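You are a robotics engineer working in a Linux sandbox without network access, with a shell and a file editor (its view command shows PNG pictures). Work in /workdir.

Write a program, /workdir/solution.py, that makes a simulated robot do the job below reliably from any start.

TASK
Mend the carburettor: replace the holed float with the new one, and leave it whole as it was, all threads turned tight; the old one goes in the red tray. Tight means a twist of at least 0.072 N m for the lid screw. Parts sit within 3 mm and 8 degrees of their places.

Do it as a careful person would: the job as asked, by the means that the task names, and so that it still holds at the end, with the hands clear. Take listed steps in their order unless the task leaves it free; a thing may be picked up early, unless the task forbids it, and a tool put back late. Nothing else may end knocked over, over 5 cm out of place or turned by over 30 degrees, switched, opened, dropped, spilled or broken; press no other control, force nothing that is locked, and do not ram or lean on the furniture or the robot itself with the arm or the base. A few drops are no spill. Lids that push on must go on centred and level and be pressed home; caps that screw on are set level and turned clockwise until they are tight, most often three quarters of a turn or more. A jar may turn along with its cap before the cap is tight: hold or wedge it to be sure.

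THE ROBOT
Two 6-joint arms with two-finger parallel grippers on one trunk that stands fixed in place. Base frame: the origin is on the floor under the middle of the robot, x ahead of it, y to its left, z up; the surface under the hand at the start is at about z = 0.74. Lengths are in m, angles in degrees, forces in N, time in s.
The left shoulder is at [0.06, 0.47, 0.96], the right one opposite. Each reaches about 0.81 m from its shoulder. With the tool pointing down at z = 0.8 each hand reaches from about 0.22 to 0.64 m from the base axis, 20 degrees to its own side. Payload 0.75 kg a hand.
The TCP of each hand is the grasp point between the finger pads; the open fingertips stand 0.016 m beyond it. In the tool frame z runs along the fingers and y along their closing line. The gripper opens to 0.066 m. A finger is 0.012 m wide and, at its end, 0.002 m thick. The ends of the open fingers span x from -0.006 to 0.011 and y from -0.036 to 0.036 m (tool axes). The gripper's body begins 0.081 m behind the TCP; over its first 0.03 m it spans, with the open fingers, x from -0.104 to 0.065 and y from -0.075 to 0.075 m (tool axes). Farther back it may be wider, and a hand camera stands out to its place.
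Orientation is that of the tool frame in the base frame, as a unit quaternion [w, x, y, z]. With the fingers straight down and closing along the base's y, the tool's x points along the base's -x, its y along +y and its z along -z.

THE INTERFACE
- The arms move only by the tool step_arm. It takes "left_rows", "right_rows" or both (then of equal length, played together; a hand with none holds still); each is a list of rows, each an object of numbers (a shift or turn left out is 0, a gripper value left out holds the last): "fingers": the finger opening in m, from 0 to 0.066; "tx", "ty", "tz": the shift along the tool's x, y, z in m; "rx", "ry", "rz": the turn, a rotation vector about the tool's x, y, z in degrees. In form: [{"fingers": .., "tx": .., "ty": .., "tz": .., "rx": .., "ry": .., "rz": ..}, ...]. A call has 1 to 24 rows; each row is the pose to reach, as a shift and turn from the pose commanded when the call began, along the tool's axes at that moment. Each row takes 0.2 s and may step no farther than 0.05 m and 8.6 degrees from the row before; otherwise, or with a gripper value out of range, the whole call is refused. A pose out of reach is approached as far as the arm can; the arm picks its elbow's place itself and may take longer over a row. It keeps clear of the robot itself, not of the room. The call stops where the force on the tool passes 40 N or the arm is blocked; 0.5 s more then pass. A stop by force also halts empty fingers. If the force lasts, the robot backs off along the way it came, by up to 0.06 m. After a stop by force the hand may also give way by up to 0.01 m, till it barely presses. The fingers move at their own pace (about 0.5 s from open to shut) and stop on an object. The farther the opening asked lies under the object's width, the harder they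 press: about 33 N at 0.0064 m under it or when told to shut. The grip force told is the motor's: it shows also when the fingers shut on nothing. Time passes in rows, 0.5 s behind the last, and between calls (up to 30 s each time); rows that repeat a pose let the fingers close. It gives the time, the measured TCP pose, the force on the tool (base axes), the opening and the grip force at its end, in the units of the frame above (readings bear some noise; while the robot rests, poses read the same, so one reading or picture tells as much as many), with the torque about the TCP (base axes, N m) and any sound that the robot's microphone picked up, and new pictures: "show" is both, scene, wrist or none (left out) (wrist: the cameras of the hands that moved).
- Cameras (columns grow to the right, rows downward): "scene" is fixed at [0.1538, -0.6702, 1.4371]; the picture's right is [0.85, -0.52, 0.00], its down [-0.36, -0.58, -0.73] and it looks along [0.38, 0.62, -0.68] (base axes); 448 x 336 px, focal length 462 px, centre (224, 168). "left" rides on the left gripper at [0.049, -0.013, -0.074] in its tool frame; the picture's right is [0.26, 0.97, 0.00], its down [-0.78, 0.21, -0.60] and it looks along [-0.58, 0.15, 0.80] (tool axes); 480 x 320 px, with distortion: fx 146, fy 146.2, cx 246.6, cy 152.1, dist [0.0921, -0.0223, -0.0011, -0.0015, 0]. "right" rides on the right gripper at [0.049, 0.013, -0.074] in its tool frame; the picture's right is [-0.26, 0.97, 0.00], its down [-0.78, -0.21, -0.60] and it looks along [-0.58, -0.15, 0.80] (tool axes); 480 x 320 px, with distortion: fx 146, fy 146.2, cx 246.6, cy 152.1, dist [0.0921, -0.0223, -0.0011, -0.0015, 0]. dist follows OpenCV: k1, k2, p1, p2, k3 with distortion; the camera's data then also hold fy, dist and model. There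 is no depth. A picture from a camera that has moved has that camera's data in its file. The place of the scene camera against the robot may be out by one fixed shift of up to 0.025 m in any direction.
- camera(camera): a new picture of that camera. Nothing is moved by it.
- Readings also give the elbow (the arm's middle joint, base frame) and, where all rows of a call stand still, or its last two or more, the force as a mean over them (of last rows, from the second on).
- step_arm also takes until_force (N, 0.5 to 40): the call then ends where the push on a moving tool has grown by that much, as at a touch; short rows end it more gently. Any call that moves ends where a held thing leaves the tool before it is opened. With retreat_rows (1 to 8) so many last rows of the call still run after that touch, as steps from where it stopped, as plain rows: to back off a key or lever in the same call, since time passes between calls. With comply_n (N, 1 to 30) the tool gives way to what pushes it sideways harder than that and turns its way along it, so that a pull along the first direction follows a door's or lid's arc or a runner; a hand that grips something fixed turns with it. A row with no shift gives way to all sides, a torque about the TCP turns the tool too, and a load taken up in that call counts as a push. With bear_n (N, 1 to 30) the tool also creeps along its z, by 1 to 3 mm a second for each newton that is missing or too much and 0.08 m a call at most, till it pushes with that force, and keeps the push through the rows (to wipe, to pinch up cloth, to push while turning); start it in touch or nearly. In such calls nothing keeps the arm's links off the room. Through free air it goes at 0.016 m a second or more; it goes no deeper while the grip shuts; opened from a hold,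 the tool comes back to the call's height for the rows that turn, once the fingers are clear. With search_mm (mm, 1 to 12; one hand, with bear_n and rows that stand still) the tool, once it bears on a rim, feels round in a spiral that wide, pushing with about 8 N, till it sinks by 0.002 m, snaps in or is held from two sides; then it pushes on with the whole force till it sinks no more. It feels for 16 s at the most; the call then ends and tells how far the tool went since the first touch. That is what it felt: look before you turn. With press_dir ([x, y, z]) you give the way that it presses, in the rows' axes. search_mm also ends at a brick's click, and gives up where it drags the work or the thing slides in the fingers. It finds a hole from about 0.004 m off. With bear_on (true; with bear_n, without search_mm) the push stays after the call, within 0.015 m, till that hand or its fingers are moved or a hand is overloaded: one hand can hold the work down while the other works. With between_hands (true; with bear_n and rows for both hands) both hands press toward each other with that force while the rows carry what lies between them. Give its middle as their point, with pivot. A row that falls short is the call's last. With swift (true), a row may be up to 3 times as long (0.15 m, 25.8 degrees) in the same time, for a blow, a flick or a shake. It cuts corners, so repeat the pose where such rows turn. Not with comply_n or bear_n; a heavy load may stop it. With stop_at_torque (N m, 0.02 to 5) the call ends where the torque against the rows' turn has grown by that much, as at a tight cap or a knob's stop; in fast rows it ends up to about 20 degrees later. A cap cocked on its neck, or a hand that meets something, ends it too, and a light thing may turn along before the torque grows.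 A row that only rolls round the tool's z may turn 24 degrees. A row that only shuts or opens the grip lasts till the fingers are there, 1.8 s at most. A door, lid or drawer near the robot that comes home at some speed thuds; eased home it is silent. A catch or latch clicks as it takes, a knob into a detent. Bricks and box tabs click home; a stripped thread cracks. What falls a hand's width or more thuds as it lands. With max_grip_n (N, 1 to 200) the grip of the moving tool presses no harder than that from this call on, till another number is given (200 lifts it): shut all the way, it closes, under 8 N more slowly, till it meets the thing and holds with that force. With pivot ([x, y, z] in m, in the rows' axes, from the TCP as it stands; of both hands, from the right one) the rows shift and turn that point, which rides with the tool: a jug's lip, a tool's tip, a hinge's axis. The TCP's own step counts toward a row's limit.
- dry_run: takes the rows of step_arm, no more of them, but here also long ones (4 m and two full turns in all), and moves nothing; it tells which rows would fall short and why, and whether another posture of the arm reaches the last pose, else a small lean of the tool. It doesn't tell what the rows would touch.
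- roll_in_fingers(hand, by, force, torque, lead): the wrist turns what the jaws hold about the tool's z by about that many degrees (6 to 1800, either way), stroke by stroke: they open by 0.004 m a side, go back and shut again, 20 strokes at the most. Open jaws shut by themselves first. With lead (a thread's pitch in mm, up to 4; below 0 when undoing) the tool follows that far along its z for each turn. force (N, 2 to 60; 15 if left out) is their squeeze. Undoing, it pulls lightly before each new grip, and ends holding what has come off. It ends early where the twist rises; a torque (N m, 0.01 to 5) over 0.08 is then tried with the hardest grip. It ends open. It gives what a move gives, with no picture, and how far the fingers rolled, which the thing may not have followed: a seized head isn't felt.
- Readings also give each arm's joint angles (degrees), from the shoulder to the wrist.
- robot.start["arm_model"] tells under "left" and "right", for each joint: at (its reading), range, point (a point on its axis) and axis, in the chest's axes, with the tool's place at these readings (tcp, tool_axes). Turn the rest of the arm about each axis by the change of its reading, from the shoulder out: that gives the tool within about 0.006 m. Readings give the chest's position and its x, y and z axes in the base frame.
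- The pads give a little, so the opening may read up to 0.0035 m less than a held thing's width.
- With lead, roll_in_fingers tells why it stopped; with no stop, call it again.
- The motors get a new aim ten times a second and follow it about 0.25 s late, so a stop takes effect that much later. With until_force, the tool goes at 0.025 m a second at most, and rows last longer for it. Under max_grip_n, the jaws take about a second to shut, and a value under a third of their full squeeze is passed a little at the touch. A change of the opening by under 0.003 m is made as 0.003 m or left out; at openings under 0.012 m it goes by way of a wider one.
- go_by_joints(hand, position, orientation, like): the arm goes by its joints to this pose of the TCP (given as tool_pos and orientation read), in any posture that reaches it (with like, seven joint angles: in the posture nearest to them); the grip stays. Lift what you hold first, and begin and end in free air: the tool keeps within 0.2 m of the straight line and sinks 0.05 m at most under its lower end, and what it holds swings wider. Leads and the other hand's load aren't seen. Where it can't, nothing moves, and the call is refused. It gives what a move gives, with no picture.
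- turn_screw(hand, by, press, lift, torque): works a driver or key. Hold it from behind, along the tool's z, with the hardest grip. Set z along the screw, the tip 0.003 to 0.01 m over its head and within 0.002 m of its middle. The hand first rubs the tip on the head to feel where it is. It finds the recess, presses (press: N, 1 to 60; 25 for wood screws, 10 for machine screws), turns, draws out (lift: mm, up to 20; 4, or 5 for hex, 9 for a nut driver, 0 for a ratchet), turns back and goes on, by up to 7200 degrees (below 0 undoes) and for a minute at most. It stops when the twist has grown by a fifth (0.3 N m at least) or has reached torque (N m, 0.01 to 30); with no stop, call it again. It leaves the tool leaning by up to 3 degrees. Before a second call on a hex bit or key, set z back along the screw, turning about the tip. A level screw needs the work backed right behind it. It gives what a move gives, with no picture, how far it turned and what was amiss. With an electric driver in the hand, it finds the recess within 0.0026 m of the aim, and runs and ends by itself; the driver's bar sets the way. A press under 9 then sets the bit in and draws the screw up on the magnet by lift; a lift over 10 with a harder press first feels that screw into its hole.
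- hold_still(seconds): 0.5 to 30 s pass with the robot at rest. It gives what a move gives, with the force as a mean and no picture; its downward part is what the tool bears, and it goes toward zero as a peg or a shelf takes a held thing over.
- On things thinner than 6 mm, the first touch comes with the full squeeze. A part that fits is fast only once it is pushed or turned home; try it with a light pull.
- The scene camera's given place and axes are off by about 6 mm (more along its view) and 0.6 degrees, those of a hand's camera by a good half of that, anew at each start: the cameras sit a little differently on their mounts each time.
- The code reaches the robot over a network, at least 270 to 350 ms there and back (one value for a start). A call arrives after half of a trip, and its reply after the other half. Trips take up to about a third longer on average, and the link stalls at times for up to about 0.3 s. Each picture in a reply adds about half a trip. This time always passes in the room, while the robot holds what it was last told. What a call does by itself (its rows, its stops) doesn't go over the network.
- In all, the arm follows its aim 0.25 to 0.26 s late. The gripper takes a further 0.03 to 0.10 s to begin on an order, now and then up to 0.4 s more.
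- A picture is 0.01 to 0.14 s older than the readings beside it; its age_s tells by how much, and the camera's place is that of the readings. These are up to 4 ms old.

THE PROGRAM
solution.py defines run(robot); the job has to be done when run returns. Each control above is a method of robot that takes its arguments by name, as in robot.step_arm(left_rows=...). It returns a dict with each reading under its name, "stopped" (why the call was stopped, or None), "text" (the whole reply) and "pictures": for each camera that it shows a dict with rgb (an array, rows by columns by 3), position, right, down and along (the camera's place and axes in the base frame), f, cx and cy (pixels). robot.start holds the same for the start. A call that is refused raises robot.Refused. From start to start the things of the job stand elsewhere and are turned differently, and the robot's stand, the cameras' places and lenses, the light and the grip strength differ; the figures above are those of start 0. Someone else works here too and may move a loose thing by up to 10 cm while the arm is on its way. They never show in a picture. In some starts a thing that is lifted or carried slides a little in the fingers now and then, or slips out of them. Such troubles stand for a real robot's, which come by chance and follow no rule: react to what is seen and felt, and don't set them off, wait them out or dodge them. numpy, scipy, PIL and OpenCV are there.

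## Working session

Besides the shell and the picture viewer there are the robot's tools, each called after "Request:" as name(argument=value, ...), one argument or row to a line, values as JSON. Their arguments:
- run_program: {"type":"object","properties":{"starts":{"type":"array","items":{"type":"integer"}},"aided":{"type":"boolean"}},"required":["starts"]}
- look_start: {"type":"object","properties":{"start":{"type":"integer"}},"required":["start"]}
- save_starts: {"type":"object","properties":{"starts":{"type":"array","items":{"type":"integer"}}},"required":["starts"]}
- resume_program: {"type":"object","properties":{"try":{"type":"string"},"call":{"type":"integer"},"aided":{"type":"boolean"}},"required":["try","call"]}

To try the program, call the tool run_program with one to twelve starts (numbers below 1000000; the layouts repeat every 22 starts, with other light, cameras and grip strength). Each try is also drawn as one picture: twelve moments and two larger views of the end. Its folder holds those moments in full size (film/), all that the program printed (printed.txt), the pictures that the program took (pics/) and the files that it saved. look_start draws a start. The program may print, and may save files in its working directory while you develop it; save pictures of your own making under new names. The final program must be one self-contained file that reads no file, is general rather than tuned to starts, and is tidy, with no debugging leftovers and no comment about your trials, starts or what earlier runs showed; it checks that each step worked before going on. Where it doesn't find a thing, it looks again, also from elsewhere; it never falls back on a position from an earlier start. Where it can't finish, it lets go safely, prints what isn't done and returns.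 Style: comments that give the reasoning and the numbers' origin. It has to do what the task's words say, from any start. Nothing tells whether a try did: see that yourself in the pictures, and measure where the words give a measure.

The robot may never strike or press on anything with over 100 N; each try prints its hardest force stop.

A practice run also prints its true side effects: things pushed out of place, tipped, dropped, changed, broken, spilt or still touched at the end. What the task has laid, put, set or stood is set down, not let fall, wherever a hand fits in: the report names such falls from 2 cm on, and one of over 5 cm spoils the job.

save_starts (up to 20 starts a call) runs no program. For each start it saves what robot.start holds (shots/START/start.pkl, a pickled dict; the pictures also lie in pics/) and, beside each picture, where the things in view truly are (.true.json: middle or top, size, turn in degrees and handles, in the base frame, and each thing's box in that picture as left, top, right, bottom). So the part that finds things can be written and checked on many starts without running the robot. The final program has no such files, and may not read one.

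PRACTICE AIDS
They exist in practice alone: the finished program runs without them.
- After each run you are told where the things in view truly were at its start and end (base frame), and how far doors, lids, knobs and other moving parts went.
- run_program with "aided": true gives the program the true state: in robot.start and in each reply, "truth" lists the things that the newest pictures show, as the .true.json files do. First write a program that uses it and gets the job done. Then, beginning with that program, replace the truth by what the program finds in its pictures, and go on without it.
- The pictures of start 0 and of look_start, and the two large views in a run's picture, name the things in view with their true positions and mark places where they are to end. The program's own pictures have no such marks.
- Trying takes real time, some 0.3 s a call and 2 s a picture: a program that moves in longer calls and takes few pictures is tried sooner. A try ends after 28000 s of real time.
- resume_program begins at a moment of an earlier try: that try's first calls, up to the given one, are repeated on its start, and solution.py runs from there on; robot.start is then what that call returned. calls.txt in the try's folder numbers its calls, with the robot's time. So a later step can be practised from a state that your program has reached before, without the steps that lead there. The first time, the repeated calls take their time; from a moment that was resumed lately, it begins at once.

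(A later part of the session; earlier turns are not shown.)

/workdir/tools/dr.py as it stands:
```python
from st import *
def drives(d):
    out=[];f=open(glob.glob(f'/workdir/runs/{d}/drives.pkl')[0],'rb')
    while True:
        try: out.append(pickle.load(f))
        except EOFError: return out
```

```bash
cd /workdir && cat src/f_job.py
```

```text
# -------------------------------------------------------------------- the job

class Job:
    """Takes the carburettor apart and puts it together again, one arm at a time."""

    STEEPEST = 42          # lean of the fingers, in degrees, at which the hand still clears the bench
    STEEPEST_IN_BORE = 24  # and at which they still fit into the chamber beside the float's stem
    STROKE = 88.0          # degrees; further round, the fingers would meet the lid's boss
    RISE = Screw.PITCH * STROKE / 360
    FAST, SLOW = 20.0, 4.0  # degrees of a stroke in each row

    def __init__(self, robot):
        self.arms = [Arm(robot, "right"), Arm(robot, "left")]
        self.bench = Bench()
        self.arm = None  # the one that is over the bench
        self.calibrated = []

    # -- arms

    def park(self, arm):
        """Draw an arm back to its own side, well over the bench."""
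        point = np.array([0.25, 0.38 * arm.side, BENCH_HEIGHT + 0.26]) - arm.origin + arm.error[6:9]
        arm.travel(hand_pose(point, 0))

    def other_arm(self):
        return next(arm for arm in self.arms if arm is not self.arm)

    def use(self, arm):
        """Make room for an arm, and calibrate it the first time."""
        if arm is not self.arm:
            self.park(self.arm or self.arms[1])
            self.arm = arm
        if arm not in self.calibrated:
            self.calibrate(arm)
            self.calibrated.append(arm)
        return arm

    def calibrate(self, arm):
        """Find the camera's place on the hand, and then the hand's place by the carburettor."""
        points = [(0.02, 0)] if self.calibrated else [(0.46, -0.1), (0.46, -0.25), (0.46, 0.05), (0.36, -0.1)]
        nominal, best = arm.mount, 0.0
        for tries, (swing, point) in enumerate(itertools.product((0, 35, -35, 15, -15), points)):
            arm.travel(arm.view_of(point, 0.22, swing))
            if best < 0.65:
                shots = []
                for opening in (OPEN, 0.042, 0.02):
                    arm.set_fingers(opening)
                    shots.append((arm.look(), arm.opening))
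                mount, matched = fit_mount(nominal, shots)
                if matched > best:
                    arm.mount, best = mount, matched
            # A true fit explains two thirds of the fingers' outline or more, unless the light is very poor.
            if best > 0.62 - 0.06 * tries and self.bench.find_carburettor(arm):
                break
        else:
            raise Failure("the carburettor is nowhere to be seen")
        # Views from other sides tell the joints' offsets from one another.
        for height, swing in ((0.17, -50 * arm.side), (0.15, 0), (0.19, 40 * arm.side)):
            arm.travel(arm.view_of((0.02, 0), height, swing))
            if not self.bench.look(arm).located and not self.bench.find_carburettor(arm):
                raise Failure("the carburettor cannot be made out from close by")

    def survey(self):
        """Find the carburettor, the tray, the new float and, if it is in sight, the block for the screws."""
        bench, (right, left) = self.bench, self.arms
        self.use(right)
        left.origin = right.origin - right.error[6:9]
        for point in bench.VIEWS[1:4]:
            right.travel(right.view_of(point, 0.2))
            picture = bench.look(right)
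            for thing in (bench.tray, bench.new_float, bench.block):
                bench.spot(right, picture, thing)
        for thing in (bench.tray, bench.new_float):
            if thing.pose is None:
                self.find(thing)
        # Each screw goes to the arm that reaches it upright, or else to the right one.
        for screw in bench.screws:
            screw.arm = min(self.arms, key=lambda arm: max(arm.distance(bench.lid_hole(screw)[:3, 3]), 0.6))

    def find(self, thing):
        """Search for a thing with the arm at work, and then, if its hand is free, with the other."""
        for arm in [self.arm] if self.arm.held else [self.arm, self.other_arm(), self.arm]:
            if self.bench.search(self.use(arm), thing):
                return
            thing.dropped = thing.width > 0  # it may have been knocked over
        raise Failure(f"the {thing.name} is nowhere to be seen")

    def over_chamber(self, arm):
        """Go to where the camera looks straight down on the chamber, which then shows clear of the fingers."""
        arm.travel(arm.within_reach(hand_pose((0, -0.035 * arm.side, 0.135), -90 * arm.side)))

    def confirm(self, picture, thing):
        """Make sure that a thing on the bench is still where the hand is making for."""
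        planned = thing.pose
        if not self.bench.spot(self.arm, picture, thing):
            self.find(thing)
            raise Mishap(f"the {thing.name} was not where it had been")
        if np.linalg.norm((thing.pose - planned)[:3, 3]) > 0.025:
            raise Mishap(f"the {thing.name} has been moved")

    def persist(self, step, *arguments):
        """Do a step, and after a mishap free the hand and begin it again."""
        for _ in range(5):
            try:
                return step(*arguments)
            except Mishap as mishap:
                trouble = mishap
                print(f"Trying again: {mishap}.")
                self.free_hand()
        raise Failure(str(trouble))

    def rise(self, arm, height):
        """Raise the hand straight up."""
        arm.move(arm.within_reach(shift(z=height) @ arm.tool()), pace=0.005)

    def free_hand(self):
        """Set down whatever the hand holds, and raise it."""
        arm = self.arm
        if not arm.held:
            arm.set_fingers(max(arm.opening, 0.014))
        self.rise(arm, 0.02)
        if arm.held and arm.held not in self.bench.screws:
            self.set_aside(arm)

    # -- carrying

    def hand_yaw(self, arm, thing, T):
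        """How the hand is turned at a thing's pose: leaning outward then reaches farthest."""
        if thing in self.bench.screws:
            return -90 * arm.side
        if thing is self.bench.lid and max(arm.distance([T[:2, 3], (0, 0)])) < UPRIGHT_REACH + 0.015:
            return yaw_of(T) - 90 * arm.side  # the camera is then over an ear, and sees how the lid is turned
        return arm.bearing(T[:3, 3])

    def lean_for(self, arm, thing, T):
        """The least lean at which an arm can lift a thing straight up from a pose with its elbow well bent."""
        yaw, point = self.hand_yaw(arm, thing, T), thing.grip_point(T)
        for lean in range(0, self.STEEPEST + 1, 2):
            elbow = min(arm.elbow(hand_pose(point + (0, 0, z), yaw, lean, thing.pad)) for z in (0, 0.045))
            if elbow > WELL_BENT + 8 * (np.linalg.norm(point[:2]) < 0.01):  # the chamber leaves little play
                break
        return lean if elbow else np.inf

    def grip(self, arm, thing, T):
        """Shut the fingers on a thing that stands at a pose, and note how it sits in them."""
        arm.set_fingers(0)
        if abs(arm.opening - thing.width) > 0.0025:
            arm.set_fingers(thing.opening)
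            raise Mishap(f"the fingers missed the {thing.name}")
        self.take_up(arm, thing, T, thing.grip_point(T))
        thing.dropped = False

    def take_up(self, arm, thing, T, point, free=(1, 0, 1)):
        """Note a hold. The pads centre the gripped point, and leave the thing's axis only its `free` parts."""
        point, seen = apply(inverse(T), point), inverse(arm.tool()) @ T
        hinge = np.cross(seen[:3, 2], unit(seen[:3, 2] * free))
        aligned = turn(hinge, np.degrees(np.arcsin(np.linalg.norm(hinge)))) @ seen
        thing.hold = pose(aligned[:3, :3], apply(seen, point) * (1, 0, 1)) @ shift(*-point)
        thing.pose, thing.seated, arm.held = None, False, thing

    def release(self, arm):
        """Open the fingers and lift them off; returns the thing."""
        thing, arm.held = arm.held, None
        T = arm.tool() @ thing.hold
        thing.yaw = yaw_of(T)
        thing.pose = shift(*T[:3, 3]) @ turn("z", thing.yaw)
        arm.set_fingers(thing.width + 0.014)
        self.rise(arm, 0.025)
        return thing

    def pick(self, arm, thing, lean):
        """Pick up an upright thing, and look on the way down whether it is still there."""
        def target():
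            return hand_pose(thing.grip_point(thing.pose), self.hand_yaw(arm, thing, thing.pose), lean, thing.pad)

        self.use(arm)
        arm.travel(arm.within_reach(arm.above(target(), 0.075)), fingers=thing.opening)
        for height in (0.028, 0.018):
            picture = self.bench.look(arm)
            if not thing.seated:
                self.confirm(picture, thing)
            arm.move(arm.above(target(), height), pace=0.008)
        arm.move(target(), pace=0.004)
        self.grip(arm, thing, thing.pose)
        self.rise(arm, 0.045)

    def holding_at(self, arm, T, yaw=None):
        """The tool's pose that brings the held thing to T, or turned about T's axis so that the hand has `yaw`."""
        tool = T @ inverse(arm.held.hold)
        if yaw is not None:
            tool = T @ turn("z", yaw - yaw_of(tool @ DOWN)) @ inverse(arm.held.hold)
        return tool

    def lower(self, arm, target):
        """Bring the tool down to a pose, or until it rests; returns how far above the pose that is.

        The arm is soft, so aiming 2 or 4 mm too deep presses with only as many newtons.
        """
        for beyond in (0.002, 0.004):
            arm.move(arm.above(target, -beyond), pace=0.003, touching=True)
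            height = arm.tip(arm.tool())[2] - arm.tip(target)[2]
            if not 1.2 * MM < height < 4 * MM or arm.force[2] > 6:  # friction alone reads up to 5 N
                break
        return height

    def set_down(self, arm, T, yaw):
        """Lower the held thing to a pose until it rests, and let go."""
        target = arm.within_reach(self.holding_at(arm, T, yaw))
        arm.move(arm.above(target, 0.016), pace=0.01)
        self.bench.look(arm)
        self.lower(arm, target)
        arm.relax()
        self.release(arm).pose[2, 3] = T[2, 3]

    def set_aside(self, arm, takers=()):
        """Stand the held thing on a free spot, within easy reach of the arms that will need it."""
        bench, thing, spot = self.bench, arm.held, None
        for point in bench.VIEWS:
            last, spot = spot, bench.free_spot(thing, [arm, *takers], min(tilt_of(DOWN @ thing.hold), self.STEEPEST))
            if spot is None:
                arm.travel(arm.view_of(point, 0.2))
            elif last is not None and np.linalg.norm((spot - last)[:3, 3]) < 0.03:
                break  # it is still free when seen from above it
            else:
                above = self.holding_at(arm, shift(z=0.115) @ spot, self.hand_yaw(arm, thing, spot))
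                arm.travel(arm.within_reach(above))
            bench.look(arm)
        else:
            raise Failure(f"there is no room to set the {thing.name} down")
        self.set_down(arm, spot, self.hand_yaw(arm, thing, spot))

    def put_in_tray(self, arm):
        """Stand the held float in the tray, wherever that is by now."""
        bench, tray = self.bench, self.bench.tray
        for _ in range(3):
            planned = tray.pose
            yaw = arm.bearing(planned[:3, 3])
            arm.travel(arm.within_reach(self.holding_at(arm, shift(z=0.09) @ planned, yaw)))
            if not bench.spot(arm, bench.look(arm), tray):
                self.find(tray)
            if np.linalg.norm((tray.pose - planned)[:3, 3]) < 0.02:
                break
        floor = tray.pose @ shift(z=TRAY_FLOOR * MM)
        if arm.posture(self.holding_at(arm, floor, yaw)) is None:
            floor = shift(*-0.02 * unit(arm.offset(floor[:3, 3]))) @ floor  # 8 mm are still left to the wall
        if arm.posture(self.holding_at(arm, floor, yaw)) is None:
            raise Mishap("the tray is out of this hand's reach")
        self.set_down(arm, floor, yaw)
        self.confirm(bench.look(arm), bench.old_float)

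    def fit_in(self, arm, seat, depth, yaw):
        """Lower the held thing straight into the chamber, which it enters by `depth`."""
        bench, thing = self.bench, arm.held

        def target(height):
            return arm.within_reach(self.holding_at(arm, shift(z=height) @ seat, yaw))

        # A deep part is tried in the mouth first, so that a miss presses no harder.
        entered = depth - 0.004
        arm.travel(arm.above(target(entered), 0.035))
        for _ in range(4):
            bench.fit_hold(arm, bench.look(arm))
            arm.move(arm.above(target(entered), 0.016), pace=0.004)
            picture = bench.look(arm)
            bench.fit_hold(arm, picture)
            if picture.located and self.lower(arm, target(entered)) < 2.5 * MM and (
                    not entered or self.lower(arm, target(0)) < 4 * MM):
                self.release(arm)
                thing.pose, thing.seated = seat, True
                return
            self.rise(arm, (target(depth + 0.005) - arm.tool())[2, 3])
            arm.move(arm.above(target(entered), 0.035))
        raise Mishap(f"the {thing.name} will not go in")

    def carry(self, thing, goal, put):
        """Bring a thing to the pose goal() and put(arm) it there; by way of the bench if no arm reaches both."""
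        for _ in range(4):
            self.find_upright(thing)
            leans = {arm: (self.lean_for(arm, thing, thing.pose), self.lean_for(arm, thing, goal()))
                     for arm in self.arms}
            arm = min(self.arms, key=lambda a: max(leans[a]) + 5 * (a is not self.arm))
            in_bore = thing.seated or np.linalg.norm(goal()[:2, 3]) < MM
            if max(leans[arm]) > (self.STEEPEST_IN_BORE if in_bore else self.STEEPEST):
                self.move_aside(thing, [min(self.arms, key=lambda a: leans[a][1])])
            elif arm not in self.calibrated:
                self.use(arm)  # its reach may turn out to be a centimetre less, so choose again
            else:
                self.pick(arm, thing, max(leans[arm]))
                return put(arm)
        raise Failure(f"neither arm can bring the {thing.name} to its place")

    def move_aside(self, thing, takers):
        """Move a thing to a free spot within easy reach of the arms that will need it."""
        self.find_upright(thing)
        leans = {arm: self.lean_for(arm, thing, thing.pose) for arm in self.arms}
        arm = min(self.arms, key=lambda a: leans[a] + 5 * (a is not self.arm))
        if np.isinf(leans[arm]):
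            raise Failure(f"the {thing.name} is out of reach")
        spot = self.bench.free_spot(thing, [arm, *takers], leans[arm])
        lean = leans[arm] if spot is None else np.clip(self.lean_for(arm, thing, spot), leans[arm], self.STEEPEST)
        self.pick(arm, thing, lean)
        self.set_aside(arm, takers)

    # -- things that have fallen

    def find_upright(self, thing):
        """See to it that a thing's place is known and that it stands the right way up."""
< truncated lines 310-376 >
...opening)
                bench.look(arm)
            else:
                arm.set_fingers(screw.opening)
                self.rise(arm, (target - arm.tool())[2, 3] + 0.022)
            arm.move(arm.above(target, 0.015), pace=0.005)
            picture = bench.look(arm)
            lift = bench.head_lift(arm, picture, hole)
            if picture.located and lift is not None:
                screw.lift = float(np.clip(lift, 0, Screw.TRAVEL))
                return lift
        raise Failure(f"the {screw.name} cannot be seen in the lid")

    def swivel(self, arm, screw, degrees, fingers, pace=FAST):
        """Turn the hand about a screw in the lid; returns whether it ends round the head with its tips on the lid."""
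        rest = self.at_head(arm, screw, self.bench.lid_hole(screw), -MM, -90 * arm.side)
        arm.swivel(rest, screw.pad, degrees, fingers, pace)
        off = apply(arm.tool(), screw.pad) - apply(rest, screw.pad)
        aside, lean = np.linalg.norm(off[:2]), tilt_of(arm.tool() @ DOWN) - tilt_of(rest @ DOWN)
        # A tip that has come down on the head stands at least 2.8 mm higher, but a centred one clears it.
        return aside < 2.5 * MM and lean < 3 and off[2] < (4 * MM if aside < 1.3 * MM else 1.6 * MM + screw.lift / 2)

    def regrip(self, arm, screw, sense):
        """Bring the open fingers round a screw's head, ready for a stroke."""
        hole, yaw = self.bench.lid_hole(screw), -90 * arm.side - sense * self.STROKE / 2
        for attempt in range(9):
            if attempt % 3 == 2:
                self.inspect(arm, screw)
            if apply(arm.tool(), screw.pad)[2] > hole[2, 3] + 0.011:
                # Only 2.8 mm of the head are straight-sided, and touch gives the height better than sight does.
                self.lower(arm, self.at_head(arm, screw, hole, 0, -90 * arm.side))
            if self.swivel(arm, screw, yaw - yaw_of(arm.tool() @ DOWN), screw.opening):
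                return
        raise Mishap(f"the fingers will not settle round the {screw.name}")

    def stroke(self, arm, screw, sense, degrees=STROKE, pace=FAST):
        """Turn a screw by a stroke of the wrist: anticlockwise for sense 1, clockwise for -1."""
        for attempt in range(6):
            if attempt % 2:
                self.inspect(arm, screw)
            self.regrip(arm, screw, sense)
            self.swivel(arm, screw, sense * degrees, 0, pace)
            if abs(arm.opening - screw.width) < 1.2 * MM:
                screw.lift = float(np.clip(screw.lift + sense * self.RISE, 0, Screw.TRAVEL))
                return
        raise Mishap(f"the fingers keep missing the {screw.name}")

    def wind(self, arm, screw, sense, strokes, pace=FAST):
        for _ in range(strokes):
            self.stroke(arm, screw, sense, pace=pace)

    def tug(self, arm, screw, degrees):
        """Turn a screw by a little and pull lightly; returns whether its thread holds it.

        The arm is so soft that a thread just keeps it down, with about a newton for each millimetre.
        """
        low, about = arm.tool(), shift(*apply(arm.tool(), screw.pad))
        turned = about @ turn("z", degrees) @ inverse(about) @ low
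        if degrees < 0:  # a thread takes only while the screw is pressed into it
            arm.move(shift(z=-0.003) @ turned, touching=True)
        arm.move(shift(z=0.009) @ turned, pace=0.003, touching=True)
        return arm.tool()[2, 3] - low[2, 3] < 0.004

    def draw_out(self, arm, screw):
        """Give a screw a last stroke and take it along; returns whether it came."""
        self.stroke(arm, screw, 1, self.STROKE - 25)
        low = arm.tool()
        hold = inverse(low) @ self.bench.lid_hole(screw) @ shift(z=Screw.TRAVEL)
        held_back = self.tug(arm, screw, 20)
        if arm.opening < screw.width / 2:  # the thread has pulled it out of the fingers
            arm.set_fingers(screw.opening)
            held_back = True
        if held_back:
            self.lower(arm, low)
            return False
        self.take_up(arm, screw, arm.tool() @ hold, screw.grip_point(arm.tool() @ hold))
        self.rise(arm, 0.012)
        return True

    def plant(self, arm, screw, find_mouth, sink):
        """Bring the held screw's tip into the hole that `find_mouth` looks for, and let go if `sink` gets it in.

        With 1 mm of play it may take some pecks.
        """
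        def target(place, depth):
            T = shift(*place[:3, 3] - bias) @ shift(y=aside, z=screw.foot - depth)
            return arm.within_reach(self.holding_at(arm, T, -90 * arm.side))

        bias = np.zeros(3)  # by which the hand tends to land beside its aim
        # The pads fix the screw's tip crosswise, but along them it may have tipped unseen.
        for aside in MM * np.array([0, 0, 0, 1.5, -1.5, 0, 3, -3, 1.5, -1.5, 0, 4.5, -4.5]):
            mouth = find_mouth(arm, screw)
            arm.move(arm.above(target(mouth, 0.002), 0.043))
            arm.move(arm.above(target(mouth, 0.002), 0.015), pace=0.005)
            self.bench.fit_screw_hold(arm, self.bench.look(arm))
            entered = self.lower(arm, target(mouth, 0.002)) < 1.2 * MM
            landed = arm.tip(arm.tool())
            if entered and sink(arm, screw, target):
                self.release(arm).pose = None
                return
            bias[:2] += 0.4 * (landed - mouth[:3, 3] - (0, aside, 0))[:2]
            self.rise(arm, 0.045)
        raise Failure(f"the {screw.name} will not go into its hole")

    def find_block_hole(self, arm, screw):
        hole = self.bench.block_hole(screw)
        arm.travel(self.at_head(arm, screw, hole, 0.055, -90 * arm.side))
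        self.confirm(self.bench.look(arm), self.bench.block)
        return self.bench.block_hole(screw)

    def sink_in_block(self, arm, screw, target):
        """Let go with only its tip in the wide hole, a screw settles upright. Pushed deeper, it stays cocked."""
        return self.lower(arm, target(self.bench.block_hole(screw), 0.003)) < MM

    def find_lid_hole(self, arm, screw):
        """Without its screws, the lid turns on its spigot at a touch."""
        self.over_chamber(arm)
        self.bench.spot_lid(arm)
        return turn("z", yaw_of(self.bench.lid.pose)) @ self.bench.lid_hole(screw)

    def sink_in_thread(self, arm, screw, target):
        """Beside the thread the tip stands 3 mm higher, and the screw would fall over if let go.

        Its hold is known only to 2 mm in height, though, so in the end the thread itself has to tell.
        """
        goal, push = target(self.bench.lid_hole(screw), 0.006), 0.0
        for gain in (0.0, 0.7, 0.7):
            # With the tip a millimetre clear of the flange, the shank draws a turned lid back over the thread.
            way = arm.tip(goal) - arm.tip(arm.tool())
            if abs(way[0]) < 1.2 * MM or way[2] > -1.5 * MM:
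                break
            push += gain * way[0]
            arm.move(shift(x=push, z=0.004) @ goal, pace=0.002, touching=True)
        return self.lower(arm, goal) < 3 * MM and self.tug(arm, screw, -10)

    def unscrew(self, arm, screw):
        """Undo a screw until it comes away in the fingers."""
        for _ in range(8):
            lift = self.inspect(arm, screw)
            if lift > 0.9 * MM:
                break
            self.wind(arm, screw, 1, 3, pace=self.SLOW)  # a tight screw gives way only slowly to fingers
            self.wind(arm, screw, 1, 9)
        else:
            raise Failure(f"the {screw.name} will not come undone")
        for _ in range(8):
            self.wind(arm, screw, 1, max(round((Screw.TRAVEL - screw.lift) / self.RISE), 0) + 2)
            if self.draw_out(arm, screw):
                return
        raise Failure(f"the {screw.name} will not come out")

    def take_out(self, screw):
        """Unscrew a screw and stand it in the block; on its flat tip on the bench if the block is too far off."""
        bench, arm = self.bench, self.use(screw.arm)
        if not arm.held:
            self.unscrew(arm, screw)
        if bench.block.pose is not None and arm.distance(bench.block_hole(screw)[:3, 3]) < UPRIGHT_REACH + 0.015:
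            self.plant(arm, screw, self.find_block_hole, self.sink_in_block)
            screw.in_block = True
        else:
            self.set_aside(arm)

    def fetch(self, arm, screw):
        """Pick up a parked screw, with the fingertips just under its head.

        It would be cocked if they closed off its middle, or touched the light block and dragged it along.
        """
        bench = self.bench

        def round_head(T, lean):
            # Leaning lowers the fingertips' corner on the camera's side, which then holds best.
            point = screw.grip_point(shift(z=0.002 * np.sin(np.radians(lean)) - 0.0022) @ T)
            return hand_pose(point, -90 * arm.side, lean, screw.pad + (MM, 0, 0))

        def target(height):
            return arm.above(arm.within_reach(round_head(screw.pose, lean)), height)

        def find(picture):
            if not bench.spot_screw(arm, picture, screw):
                raise Mishap(f"the {screw.name} is not where it was stood")

        # With its elbow bent by 33 degrees the arm misses the lid's hole by 2 mm, and from 48 degrees by 0.5 mm.
        planted = shift(z=SHANK * MM) @ bench.lid_hole(screw)
        lean = next((lean for lean in range(0, 20, 2) if arm.elbow(round_head(planted, lean)) >= 48), 20)
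        screw.pose = bench.place_of(arm, screw)
        for height, go in ((0.05, arm.travel), (0.016, arm.move)):
            go(target(height), 0.02)
            picture = bench.look(arm)
            if screw.in_block:
                self.confirm(picture, bench.block)
                screw.pose = bench.place_of(arm, screw)
        find(picture)
        bias = np.zeros(3)  # by which the hand tends to land beside its aim
        for leeway in (0.6, 0.7, 0.8, 1.0, 1.3, np.inf):
            arm.move(shift(*-bias) @ target(0), pace=0.003)
            bias[:2] += 0.4 * (arm.tip(arm.tool()) - arm.tip(target(0)))[:2]
            find(bench.look(arm))
            if np.all(np.abs(arm.miss(target(0))[3:]) < MM * leeway * np.array([2, 1, 2])):
                break
            arm.move(shift(*-bias) @ target(0.016), pace=0.004)
        self.grip(arm, screw, screw.pose)
        screw.in_block = False
        self.rise(arm, 0.02)

    def put_back(self, screw):
        """Stand a parked screw in its hole in the lid."""
        bench, arm = self.bench, self.use(screw.arm)
        if screw.in_block or screw.pose is not None:
            self.fetch(arm, screw)
        if arm.held:
            self.plant(arm, screw, self.find_lid_hole, self.sink_in_thread)
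        screw.seated, bench.lid.pose = True, SEAT
        # Until it is turned, it stands out by the thread's travel or a little more.
        if not any(2 * MM < self.inspect(arm, screw) < 7 * MM for _ in range(3)):
            raise Failure(f"the {screw.name} does not stand in its hole")

    def tighten(self, screw):
        """Run a screw down until its head is on the lid, and then turn it tight."""
        arm = self.use(screw.arm)
        # A head that is down may seem to stand out by a millimetre, so the longer it stays put, the more may pass.
        for gap in MM * np.linspace(0.6, 1.5, 8):
            if self.inspect(arm, screw) < gap:
                break
            self.wind(arm, screw, -1, max(round(screw.lift / self.RISE) - 2, 4))
        else:
            raise Failure(f"the {screw.name} does not go down its thread")
        if screw.owed is None:
            self.wind(arm, screw, -1, 12)  # 2 mm of thread: the gap that may be left, and what sight errs by
            # The wrist cannot feel 0.072 N m, so the twist goes by the angle past the seat: at about 0.003 N m
            # a degree, 35 degrees leave a margin. The pads slip at 0.085 N m under a grip of 33 N, and at 0.053
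            # under 20 N. Each slow stroke then still takes the screw along by 1 or 0.35 degrees.
            screw.owed = int(np.clip(10 + 3.5 * (33 - arm.grip), 10, 60))
        while screw.owed:
            self.stroke(arm, screw, -1, pace=self.SLOW)
            screw.owed -= 1
        if not any(self.inspect(arm, screw) < 1.5 * MM for _ in range(3)):
            screw.owed = None
            raise Mishap(f"the {screw.name}'s head is not down on the lid")

    # -- steps

    def remove_lid(self):
        self.move_aside(self.bench.lid, [])

    def remove_old_float(self):
        bench, thing = self.bench, self.bench.old_float
        if thing.dropped:
            self.find(thing)
        if not bench.in_tray(thing.pose):
            self.carry(thing, lambda: bench.tray.pose, self.put_in_tray)

    def fit_new_float(self):
        def put(arm):
            self.fit_in(arm, FLOAT_SEAT, (RIM - CHAMBER_FLOOR) * MM, arm.bearing((0, 0)))

        bench, thing = self.bench, self.bench.new_float
        self.carry(thing, lambda: FLOAT_SEAT, put)
        for height in (0.15, 0.2):
            self.arm.travel(self.arm.view_of((0, 0), height))
            if bench.in_chamber(self.arm, bench.look(self.arm)) is thing:
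                return
        thing.seated, thing.dropped = False, True
        raise Mishap("the new float does not show in the chamber")

    def replace_lid(self):
        bench = self.bench
        self.carry(bench.lid, lambda: SEAT, lambda arm: self.fit_in(arm, SEAT, SPIGOT * MM, None))
        self.over_chamber(self.arm)
        if not bench.spot_lid(self.arm) or abs(yaw_of(bench.lid.pose)) > 6:
            raise Mishap("the lid does not sit square on the chamber")

    def steps(self):
        right, left = self.bench.screws
        return [
            ("find the carburettor and the parts", self.survey),
            ("take the right screw out", self.take_out, right),
            ("take the left screw out", self.take_out, left),
            ("lift the lid off", self.remove_lid),
            ("put the holed float in the red tray", self.remove_old_float),
            ("put the new float in the chamber", self.fit_new_float),
            ("put the lid back on", self.replace_lid),
            ("put the left screw back", self.put_back, left),
            ("put the right screw back", self.put_back, right),
            ("tighten the right screw", self.tighten, right),
            ("tighten the left screw", self.tighten, left),
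        ]


def run(robot):
    job = Job(robot)
    steps = job.steps()
    try:
        while steps:
            job.persist(*steps[0][1:])
            steps.pop(0)
        print("The carburettor is mended.")
    except (Failure, robot.Refused) as trouble:
        print(f"Giving up: {trouble}. Not done: " + "; ".join(step[0] for step in steps) + ".")
    try:
        job.free_hand()
        if job.arm.held:
            job.set_aside(job.arm)
        job.park(job.arm)
    except (Failure, robot.Refused) as trouble:
        print(f"The hand could not be drawn back: {trouble}.")
```

```bash
cd /workdir && sed -n 305,385p src/f_job.py; grep -n "def head_lift" -A45 src/e_things.py
```

```text
    # -- things that have fallen

    def find_upright(self, thing):
        """See to it that a thing's place is known and that it stands the right way up."""
        for _ in range(5):
            if thing.pose is None or thing.dropped:
                self.find(thing)
            if tilt_of(thing.pose) < 45:
                return
            self.stand_up(thing)
        raise Failure(f"the {thing.name} will not stand up")

    def side_grip(self, arm, thing):
        """The tool's pose at the stem of a lying float, or with its pads on the upper edge of the lid's flange."""
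        T = thing.pose
        heading, bearing = np.degrees(np.arctan2(T[1, 2], T[0, 2])), arm.bearing(T[:3, 3])
        place = shift(*thing.grip_point(T))
        if thing is self.bench.lid:
            # Leaning half as far as the flange does, the hand still clears the carburettor.
            level = np.cross((0, 0, 1), T[:3, 2])
            place = shift(*T[:3, 3] + 19 * MM * unit(np.cross(T[:3, 2], level))) @ turn(level, (tilt_of(T) - 90) / 2)
            heading -= 90 * arm.side
        return place @ hand_pose((0, 0, 0), bearing + np.clip(wrap(heading - bearing), -155, 155), 0, thing.pad)

    def stand_up(self, thing):
        """Pick up a thing that lies on its side, and set it down with the hand leaning so far that it rights itself."""
        bench, is_lid = self.bench, thing is self.bench.lid
        arm = self.use(min(self.arms, key=lambda a: a.distance(thing.pose[:3, 3]) + 0.02 * (a is not self.arm)))
        arm.travel(arm.view_of(thing.pose[:3, 3], 0.135), fingers=0.03)
        self.confirm(bench.look(arm), thing)
        # It will lean crosswise to the arm, where the wrist steers best, with its body toward the robot's middle.
        across = arm.bearing((0, 0)) + 90 * arm.side
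        spot = bench.free_spot(thing, [arm], hand=apply(turn("z", across), (-0.1, 0, 0)))
        if spot is None:
            raise Failure(f"there is no room to stand the {thing.name} up")

        target = arm.within_reach(self.side_grip(arm, thing))
        arm.travel(arm.within_reach(target @ shift(z=-0.04)))
        bench.look(arm)
        arm.move(target, pace=0.005)
        arm.set_fingers(0)
        self.take_up(arm, thing, thing.pose, apply(target, thing.pad), (0, 1, 0) if is_lid else (1, 0, 1))
        self.rise(arm, 0.04)

        # The lid rights itself from a tilt of 70 degrees, a float from 45.
        x, y, _ = (DOWN @ thing.hold)[:3, 2]
        lean = turn("z", across) @ turn("y", -40 if is_lid else -60) @ turn("z", -np.degrees(np.arctan2(y, x)))
        tilted = bench.resting(thing, pose((lean @ DOWN @ thing.hold)[:3, :3], spot[:3, 3]))
        target = arm.within_reach(self.holding_at(arm, tilted))
        arm.travel(shift(z=0.02) @ target)
        self.lower(arm, target)
        thing.pose, arm.held = spot, None
        arm.set_fingers(0.025)
        arm.move(arm.within_reach(arm.tool() @ shift(z=-0.04)), pace=0.003)

    # -- screws

    def at_head(self, arm, screw, hole, height, yaw):
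        """The fingers round a screw's head that stands `height` over a hole."""
        point = screw.grip_point(shift(z=height) @ hole)
        target = arm.within_reach(hand_pose(point, yaw, 0, screw.pad))
        # Leaning lowers a corner of the open fingertips, 7 mm from their middle.
        return shift(z=0.007 * np.sin(np.radians(tilt_of(target @ DOWN)))) @ target

    def inspect(self, arm, screw):
        """Look at a screw in the lid from close above, and measure how far its head stands out."""
        bench, hole = self.bench, self.bench.lid_hole(screw)
        for yaw in (-90, -70, -110):
            target = self.at_head(arm, screw, hole, 0, yaw * arm.side)
            if np.linalg.norm(arm.miss(target)[3:5]) > 0.025:
                arm.travel(arm.above(target, 0.035), fingers=screw.opening)
                bench.look(arm)
            else:
                arm.set_fingers(screw.opening)
                self.rise(arm, (target - arm.tool())[2, 3] + 0.022)
            arm.move(arm.above(target, 0.015), pace=0.005)
            picture = bench.look(arm)
            lift = bench.head_lift(arm, picture, hole)
            if picture.located and lift is not None:
                screw.lift = float(np.clip(lift, 0, Screw.TRAVEL))
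293:    def head_lift(self, arm, picture, hole):
294-        """How far a screw's head stands over the mouth of a hole, to about a millimetre; None if there is no head."""
295-        poses = [hole @ shift(x=x, z=z) for x in MM * np.arange(-1.5, 1.6, 0.3) for z in MM * np.arange(-3, 9, 0.2)]
296-        T = match_screw(picture, arm.camera(), poses, 0.0)
297-        return None if T is None else T[2, 3] - hole[2, 3]
298-
299-    def spot_screw(self, arm, picture, screw):
300-        """Find a parked screw within 6 mm of where it should stand; returns whether it is there."""
301-        for reach in (6 * MM, 1 * MM):
302-            steps = np.linspace(-reach, reach, 15)
303-            T = match_screw(picture, arm.camera(), [shift(x, y) @ screw.pose for x in steps for y in steps],
304-                            MM * (BLOCK_LIFT if screw.in_block else SHANK))
305-            if T is None:
306-                return False
307-            screw.pose = T
308-        return True
309-
310-    def fit_screw_hold(self, arm, picture):
311-        """Measure where along the pads the held screw sits. It is too small for its tipping to show."""
312-        screw = arm.held
313-        holds = [shift(x=x) @ screw.hold for x in MM * np.arange(-4, 4.1, 0.2)]
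314-        hold = match_screw(picture, arm.mount, holds, SHANK * MM)
315-        screw.hold = screw.hold if hold is None else hold
316-
317-    # -- free room
318-
319-    def map_bare(self, arm, picture):
320-        """Note which cells of the bench show nothing but bench."""
321-        points = apply(inverse(arm.camera()), self.cells.reshape(-1, 3))
322-        pixels = picture.project(points)
323-        seen = np.flatnonzero(picture.shows(pixels) & (points[:, 2] > 0.1) & (np.linalg.norm(points, axis=1) < 0.45))
324-        solids = self.surroundings(arm)
325-        for margin in ((5, 5), (5, -5), (-5, 5), (-5, -5), (0, 0)):  # known things' edges blur into the bench
326-            seen = seen[first_hits(picture.rays(pixels[seen] + margin), solids)[0] < 0]
327-        # The screwdriver's shaft mirrors the bench's colour, but shows as a thin line.
328-        light = picture.rgb.mean(2).astype(np.uint8)
329-        line = np.abs(np.log((cv2.GaussianBlur(light, (3, 3), 0) + 10.0) / (cv2.medianBlur(light, 15) + 10.0))) > 0.2
330-        plain = cv2.erode((picture.masks["bench"] & ~line).astype(np.uint8), np.ones((3, 3), np.uint8))
331-        columns, rows = pixels[seen].round().astype(int).T
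332-        self.bare.flat[seen] = plain[rows, columns]
333-
334-    def room(self, moving):
335-        """For each cell, the distance to the nearest thing other than `moving`, or to what hasn't been seen."""
336-        room = cv2.distanceTransform(np.pad(self.bare, 1).astype(np.uint8), cv2.DIST_L2, 5)[1:-1, 1:-1] * self.CELL
337-        for thing in self.things:
338-            if thing is not moving and thing.pose is not None:
```

```bash
cd /workdir && sed -n 222,290p runs/096_start112/log.txt; ls runs/096_start112 | tail -50
```

```text
 342    747   down to z 61.0 off [ 0.2 -1.4  2. ] fz 8.0 elbow 50
 342    747   lowered -0.0
 344    751   down to z 72.0 off [-0.5  0.2 -8.7] fz -8.9 elbow 44
 344    751   tug -10 True [-0.2 -0.1  0.3] [ 8.6 -8.  -8.9]
 344    751   > release left
 350    760  look l [  0.2 -32.8 105. ] yaw -90 lean 8.1 162/172 True corr [-0.2 -0.   0.2] 0.1
 350    760  lift 5.2 expected 3.5 right screw est [  0.  -31.   71.5] y0 t0 ERR [ 0.  -0.   1.5] true y-27 t0
 350    760  ===== 9 tighten the right screw
 354    766  look l [ -1.3 -32.3 100.1] yaw -90 lean 7.8 166/176 True corr [-0.7  0.2 -0.1] 0.2
 354    766  lift 5.4 expected 3.5 right screw est [  0.  -31.   71.7] y0 t0 ERR [ 0.  -0.   1.7] true y-27 t0
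 354    766  > wind left right screw -1 18
 355    769   down to z 71.4 off [ 1.4 -0.5  2.8] fz 0.9 elbow 29
 355    769   lowered 0.8
 395    875  look l [ -2.1 -33.5 102. ] yaw -90 lean 8.0 164/173 True corr [-0.5 -0.2  0.3] 0.2
 395    875  lift 1.8 expected 0.4 right screw est [  0.  -31.   68.1] y0 t0 ERR [ 0.  -0.   1.1] true y171 t0
 395    875  > wind left right screw -1 9
 396    879   down to z 71.4 off [-0.2 -0.7  2.5] fz -0.4 elbow 31
 396    879   lowered 0.5
 418    934  look l [ -0.7 -33.9 103.4] yaw -90 lean 8.1 160/169 True corr [-0.4 -0.4  0.1] 0.2
 418    934  lift 2.2 expected 0.3 right screw est [  0.  -31.   68.5] y0 t0 ERR [ 0.  -0.   2.5] true y-14 t0
 418    934  > wind left right screw -1 11
 419    938   down to z 71.4 off [ 0.6 -2.   3. ] fz -0.3 elbow 30
 419    938   lowered 1.0
 445   1004  look l [ -1.8 -32.9 103.3] yaw -90 lean 7.8 162/175 True corr [-0.5 -0.1  0.1] 0.3
 445   1004  lift 1.6 expected 0.3 right screw est [  0.  -31.   67.9] y0 t0 ERR [ 0.  -0.   1.9] true y-18 t0
 445   1004  > wind left right screw -1 7
 446   1007   down to z 71.4 off [ 1.7 -2.1  3.5] fz -0.1 elbow 30
 447   1010   down to z 69.4 off [ 1.7 -2.5  2.8] fz 6.3 elbow 29
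 447   1010   lowered -1.2
 465   1055  look l [ -1.6 -34.6 103.4] yaw -90 lean 8.2 160/166 True corr [-0.3 -0.5  0. ] 0.2
 465   1055  lift 1.8 expected 0.4 right screw est [  0.  -31.   68.1] y0 t0 ERR [ 0.  -0.   2.1] true y-19 t0
 465   1055  > wind left right screw -1 9
 466   1058   down to z 71.4 off [ 1.  -0.3  3. ] fz 0.0 elbow 31
 466   1058   lowered 1.0
 475   1083   sw False 88 [5.5 1.  7. ] 6.3 0.0142
 489   1117  look l [ -1.4 -32.9 101.1] yaw -90 lean 8.0 169/176 True corr [-0.3 -0.4  0.2] 0.3
 489   1117  lift 2.2 expected 0.3 right screw est [  0.  -31.   68.5] y0 t0 ERR [ 0.  -0.   2.5] true y-21 t0
 489   1117  > wind left right screw -1 11
 490   1120   down to z 71.4 off [-0.3 -0.5  1.8] fz 0.4 elbow 32
 490   1120   lowered -0.2
 507   1166   sw False 88 [ 1.5 -2.4  2.5] 5.9 0.0143
 517   1189  look l [ -1.9 -32.  100.8] yaw -90 lean 7.9 171/178 True corr [-0.2 -0.4 -0. ] 0.2
 517   1189  lift 1.8 expected 0.3 right screw est [  0.  -31.   68.1] y0 t0 ERR [ 0.  -0.   2.1] true y-23 t0
 517   1189  > wind left right screw -1 9
 518   1192   down to z 71.4 off [-1.3 -0.1  2.1] fz 0.5 elbow 31
 518   1192   lowered 0.1
 531   1228   sw False 88 [-0.8 -3.   2.9] 6.4 0.0144
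 541   1250  look l [ -2.3 -32.1 100.8] yaw -90 lean 7.6 166/178 True corr [ 0.1 -0.3  0.2] 0.2
 541   1250  lift 1.6 expected 0.3 right screw est [  0.  -31.   67.9] y0 t0 ERR [ 0.  -0.   1.9] true y-24 t0
 541   1250  > wind left right screw -1 7
 542   1254   down to z 71.4 off [-0.3 -0.1  2.4] fz 0.0 elbow 32
 542   1254   lowered 0.4
 556   1292  FAILED Failure('the right screw does not go down its thread')
 556   1292  Traceback (most recent call last):
  File "solution.py", line 2109, in run
    say('=====',k,step[0]); job.persist(*step[1:]); sw_stats()
                            ~~~~~~~~~~~^^^^^^^^^^^
  File "solution.py", line 1401, in persist
    return step(*arguments)
  File "solution.py", line 1895, in tighten
    raise Failure(f"the {screw.name} does not go down its thread")
<run_path>.Failure: the right screw does not go down its thread

 556   1292  > free_hand
 558   1296  > park left
p0277.png
p0277.st
p0284.png
p0288.png
p0288.st
p0290.png
p0290.st
p0292.png
p0292.st
p0295.png
p0295.st
p0301.png
p0304.png
p0304.st
p0316.png
p0316.st
p0320.png
p0320.st
p0322.png
p0322.st
p0324.png
p0324.st
p0327.png
p0327.st
p0330.png
p0330.st
p0336.png
p0339.png
p0339.st
p0350.png
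p0350.st
p0354.png
p0354.st
p0395.png
p0395.st
p0418.png
p0418.st
p0445.png
p0445.st
p0465.png
p0465.st
p0489.png
p0489.st
p0517.png
p0517.st
p0541.png
p0541.st
pics
printed.txt
solution.py
```

```bash
cd /workdir && grep -n "def match_screw" -A40 src/*.py | cut -d- -f3- | head -70; cat tools/t24.py; cat tools/stp.py; cat tools/z2.py
```

```text
src/c_models.py:74:def match_screw(picture, camera, poses, length):
    """The one of many nearby poses at which a screw best covers the brass in a picture; None if none does.

    A screw is some 12 pixels wide and full of highlights, so its patch says more than its edges do.
    The head shows as a disc, and the `length` of shank that is in sight as a bar with round ends.
    """
    seen = inverse(camera) @ np.array(poses)
    heads, tips = (picture.project(seen[:, :3, 3] + seen[:, :3, 2] * z) for z in (1.7 * MM, -length))
    steps = np.arange(-18, 18.01, 0.6)
    window = heads.mean(0) + np.stack(np.meshgrid(steps, steps), -1)
    # Dark brass shows best in its hue; highlights are pale in hue, but still far more green than blue.
    hue = -picture.sample(window, chroma(cv2.GaussianBlur(picture.rgb, (0, 0), 0.6)))[..., 1]
    yellow = hue + picture.sample(window) @ (0, 1, -1) / 60
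    ground, peak = np.percentile(yellow, (75, 99))  # a screw fills about a tenth of the window
    brass = 5 * (yellow - ground) / max(peak - ground, 0.6) - 2
    scale = picture.focal[0] * MM / seen[:, 2, 3].mean()
    offsets, bars = window.reshape(-1, 2) - heads[:, None], (tips - heads)[:, None]
    shares = np.clip((offsets * bars).sum(2) / np.maximum((bars ** 2).sum(2), 1e-6), 0, 1)
    inside = np.maximum(HEAD_RADIUS * scale - np.linalg.norm(offsets, axis=2),
                        SHANK_RADIUS * scale - np.linalg.norm(offsets - shares[..., None] * bars, axis=2))
    scores = np.clip(inside + 0.5, 0, 1) @ np.clip(brass, -1, 1).ravel()
    return poses[np.argmax(scores)] if scores.max() > 0 else None


def moved(solids, T):
    return [Solid(apply(T, s.points) / MM, s.colour, s.outline) for s in solids]


# A finger in the tool's frame, with its pad in the plane y = 0.
FINGERTIPS = MM * np.array([3, 0, 14])  # the middle of their last 4 mm
FINGER_EDGES = MM * np.array([
    [(9.1, 3.2, 13.1), (14.1, 13.0, -11.0)],    # along its back
    [(6.5, 0.2, 16.0), (0.9, 0.1, 15.8)],       # across its tip
    [(-1.9, 0.2, 13.8), (-16.0, 4.1, -26.0)],   # along its pad, far from the camera
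])
FINGER_HULLS = [
    np.vstack([box((-2, 9.5), (-1, 3), (17,)), box((-16, 17), (2, 18), (-20,))]),
    np.vstack([box((-16, 17), (2, 18), (-20,)), box((-24, 26), (5, 45), (-42,)), box((25,), (4, 45), (-25,))]),
    box((-30, 26), (4, 45), (-42, -80)),
]
FINGERS = {side: [Solid(hull * (1, side, 1)) for hull in FINGER_HULLS] for side in (-1, 1)}
import re,glob,sys,numpy as np
for f in sorted(glob.glob('runs/*/log.txt')):
    n=int(f.split('/')[1][:3])
    if n<int(sys.argv[1]): continue
    s=open(f).read(); out=[]
    for k in (1,9,2,10):
        m=re.search(rf'===== {k} .*?(?======|DONE|$)',s,re.S)
        if m: out.append(' '.join(re.findall(r' lift (\S+) exp',m[0])))
    if len(out)>2: print(f.split('/')[1],' | '.join(out))
from dr import *
import glob,os,time,re
np.set_printoptions(precision=1,suppress=True,linewidth=200)
def st(f):
    b,arm,attrs,truth,origin=loads(open(f,'rb').read())
    p=Picture.__new__(Picture); p.__dict__.update(attrs); p.rgb=cv2.imread(f[:-2]+'png')[:,:,::-1].astype(np.float32)
    return b,arm,p,truth,origin
import sys,cv2,numpy as np
# usage: z2.py x0 y0 x1 y1 scale files...
x0,y0,x1,y1,s=map(int,sys.argv[1:6]); ims=[]
for f in sys.argv[6:]:
    im=cv2.imread(f)[y0:y1,x0:x1]; im=cv2.resize(im,None,fx=s,fy=s,interpolation=cv2.INTER_CUBIC)
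    cv2.putText(im,f[-24:],(4,14),0,.45,(0,255,255),1); ims.append(im)
n=min(len(ims),max(1,1500//ims[0].shape[1]))
while len(ims)%n: ims.append(ims[0]*0)
cv2.imwrite('/workdir/view/a.png',np.vstack([np.hstack(ims[i:i+n]) for i in range(0,len(ims),n)]))
```

```bash
cd /workdir && ./py tools/z2.py 170 110 330 250 4 runs/096_start112/p0047.png runs/096_start112/p0418.png runs/096_start112/p0130.png runs/096_start112/p0354.png
```

```text
(no output)
```

View /workdir/view/a.png

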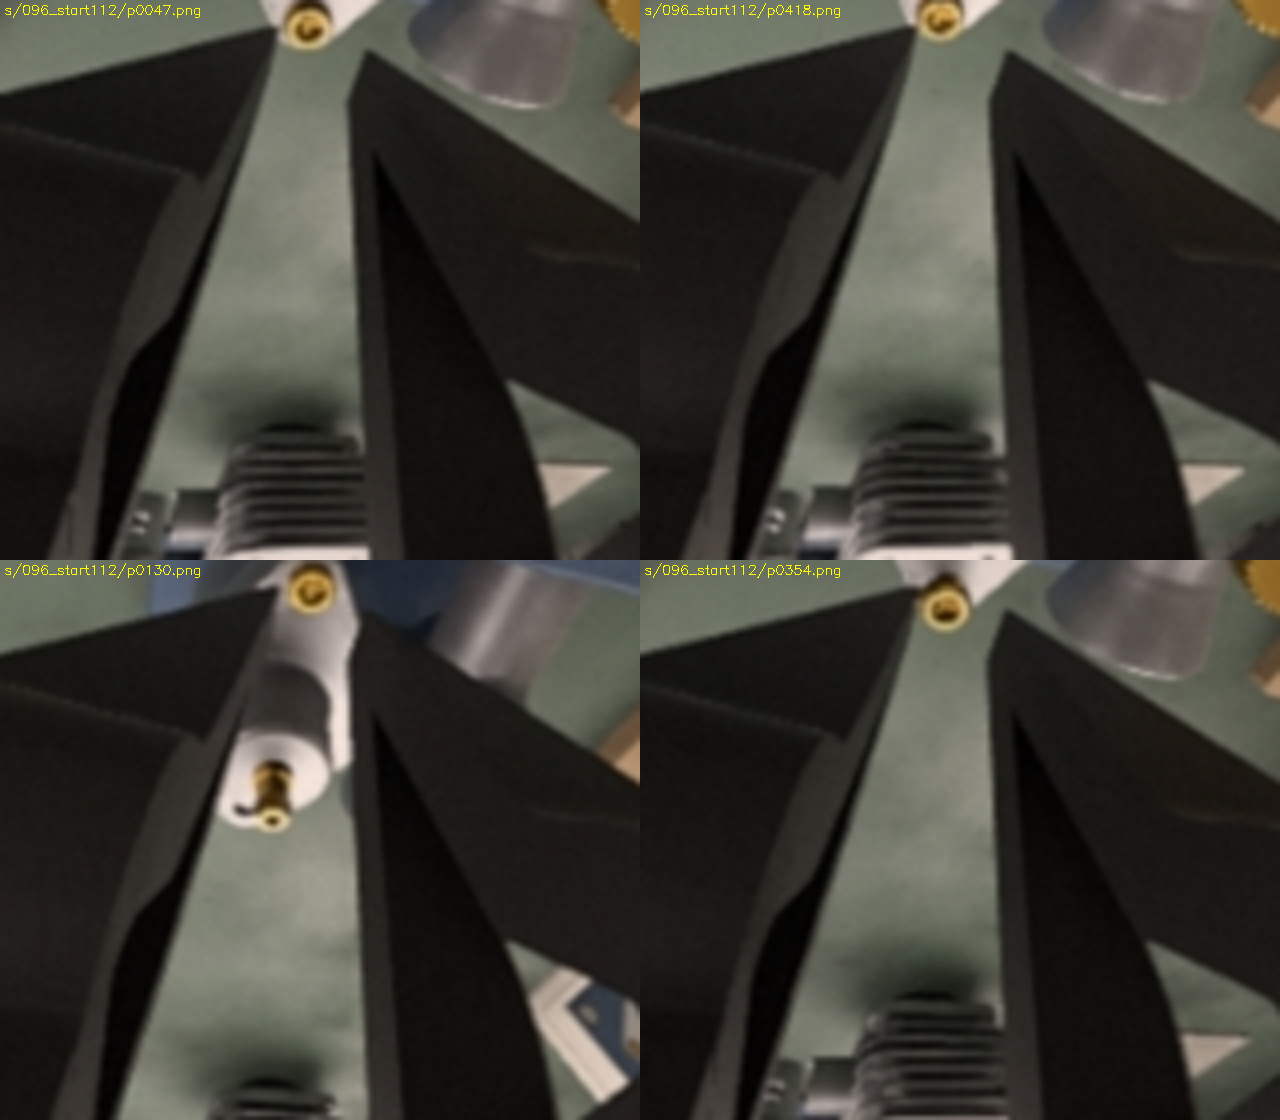

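```bash
cd /workdir && ./py tools/t24.py 76
```

```text
076_start10 -1.2 1.2 2.4 | 2.8 0.2 -1.0 | 0.0 0.6 3.2 | 4.0 0.4 0.0
076_start16 -0.2 2.0 | 3.8 -0.4 -1.0 | 0.4 2.0 | 5.0 0.4 0.0
076_start2 -0.4 2.4 | 4.0 1.0 -0.2 0.0 | -0.6 0.4 2.0 | 3.4 0.2 -0.6 -0.8
076_start3 -0.2 1.6 | 3.2 0.0 -1.0 | 0.6 3.0 | 4.8 1.0 0.2 0.2
076_start32 -1.0 1.4 | 3.2 0.2 -0.8 -1.0 -0.8 | 0.2 0.8 3.4 3.4 3.2 | 4.2 0.4 0.2
076_start8 -0.8 -0.8 1.8 | 3.2 3.0 0.2 -0.6 | 0.6 1.8 | 4.6 1.4 0.4 0.2
088_start100 -0.2 1.8 | 2.6 0.8 0.2 -0.8 | 0.4 1.8 | 4.0 1.2 0.8 0.8 0.6 0.4
088_start101 -0.6 1.4 | 3.2 0.2 -0.8 | 0.2 0.0 2.8 | 4.2 0.6 0.0
088_start102 -1.4 1.6 | 3.4 0.0 -0.6 | 0.2 1.6 | 3.6 0.4 0.0
088_start103 0.6 1.2 2.2 | 4.8 -0.2 -0.8 | 1.0 | 3.8 0.6 1.0
088_start105 -1.6 0.8 3.0 | 2.8 0.6 -1.4 | 0.0 1.4 | 4.0 0.4 0.0
088_start88 0.4 2.0 | 3.6 0.6 -0.4 | 0.4 2.6 4.4 | 4.2 0.8 0.0 -0.2
088_start92 0.0 1.8 | 3.2 0.2 -0.2 | 0.6 2.8 | 3.4 1.0 0.6 0.6
088_start93 -0.6 0.4 2.0 | 2.8 0.0 -1.2 | 0.2 1.2 | 4.6 0.8 0.6 0.2
088_start94 0.0 1.8 | 3.2 0.0 -0.2 | 0.0 0.2 1.8 | 3.8 0.4 -0.2
088_start95 -1.0 1.8 | 2.2 0.8 0.8 -0.4 -0.4 -1.4 | 0.4 0.2 0.2 2.8 | 3.8 0.4 0.0
088_start97 -0.4 1.6 | 2.4 0.8 0.0 -1.2 | -0.2 2.6 | 4.0 0.8 0.2 0.0
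088_start99 -0.4 0.2 2.0 | 3.8 -0.6 -0.4 | 0.6 1.4 | 4.2 1.0 0.6 0.4
093_start104 -1.2 1.6 | 2.8 0.6 -1.2 | -0.2 1.2 | 3.2 0.8 -0.4 -0.4
093_start106 0.0 2.0 | 3.0 0.8 0.0 -0.8 | 0.4 3.0 | 4.2 0.4 0.4
093_start107 -0.4 1.8 2.8 | 3.2 0.0 -0.4 | -0.6 1.0 | 4.2 -0.2 0.0
093_start111 -0.4 0.6 2.4 3.6 | 3.2 -0.8 -0.2 | 0.0 0.4 0.2 2.8 | 5.0 0.6 0.0
093_start117 -0.8 2.0 | 3.0 0.2 -0.6 | 0.0 2.0 | 3.8 0.6 0.0
093_start89 0.0 2.2 | 3.2 0.4 -1.2 | -0.2 3.4 | 4.4 0.8 -0.2 -0.2 -0.2 -0.2 -0.2 -0.6
093_start90 0.2 3.0 | 4.2 1.0 0.4 0.8 1.0 | -1.4 0.2 2.6 | 3.0 0.0 -0.8
093_start91 -1.2 1.0 | 2.8 0.0 -1.2 | 0.4 1.8 | 4.0 0.2 0.6 0.0
093_start96 -0.4 1.0 | 3.0 0.2 -0.6 | 0.2 1.6 | 4.2 0.6 0.0 0.6
093_start98 -0.6 1.4 | 3.2 0.4 -0.4 | -0.2 1.6 3.4 | 4.0 0.6 0.2
096_start100 -0.8 1.2 | 3.4 -0.2 -0.4 | 0.2 2.2 | 4.8 1.6 1.0 1.2 1.0 0.6
096_start110 -1.0 2.0 | 2.8 0.0 -1.6 | 0.0 1.8 | 3.8 0.0 -0.2
096_start112 1.6 5.0 | 5.4 1.8 2.2 1.6 1.8 2.2 1.8 1.6 | 0.2 2.0
096_start113 -0.8 1.4 2.8 3.8 | 3.0 0.0 -0.8 | 0.2 1.8 | 4.0 0.4 -0.8
096_start114 0.0 2.0 | 4.0 0.8 0.0 -0.2 | 0.6 2.8 | 4.8 1.0 0.8 1.0
096_start115 -0.4 1.8 | 2.4 0.6 -1.2 | 0.4 2.8 | 4.0 0.6 0.2
096_start116 0.2 2.0 | 3.4 -0.2 0.0 | 0.2 2.0 | 4.2 1.2 0.8 -0.4
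096_start119 0.2 2.6 | 3.4 2.6 0.2 -0.8 | 0.6 2.8 | 4.6 2.2 1.0 1.0 0.6 0.2
096_start121 -0.2 2.0 2.0 | 3.2 -0.2 -1.0 | 0.0 3.0 | 4.0 0.8 0.4 0.4
096_start122 -1.0 1.8 | 3.4 -0.4 -0.4 | -0.4 2.0 | 3.8 0.0 0.0
096_start123 -0.2 1.8 | 3.4 0.0 -0.4 | 0.2 1.6 | 3.8 0.6 0.2
096_start124 -0.6 1.4 | 3.4 3.4 3.4 -0.6 -0.8 -0.4 | 0.0 1.2 | 3.8 1.6 1.0 0.0 0.2
```

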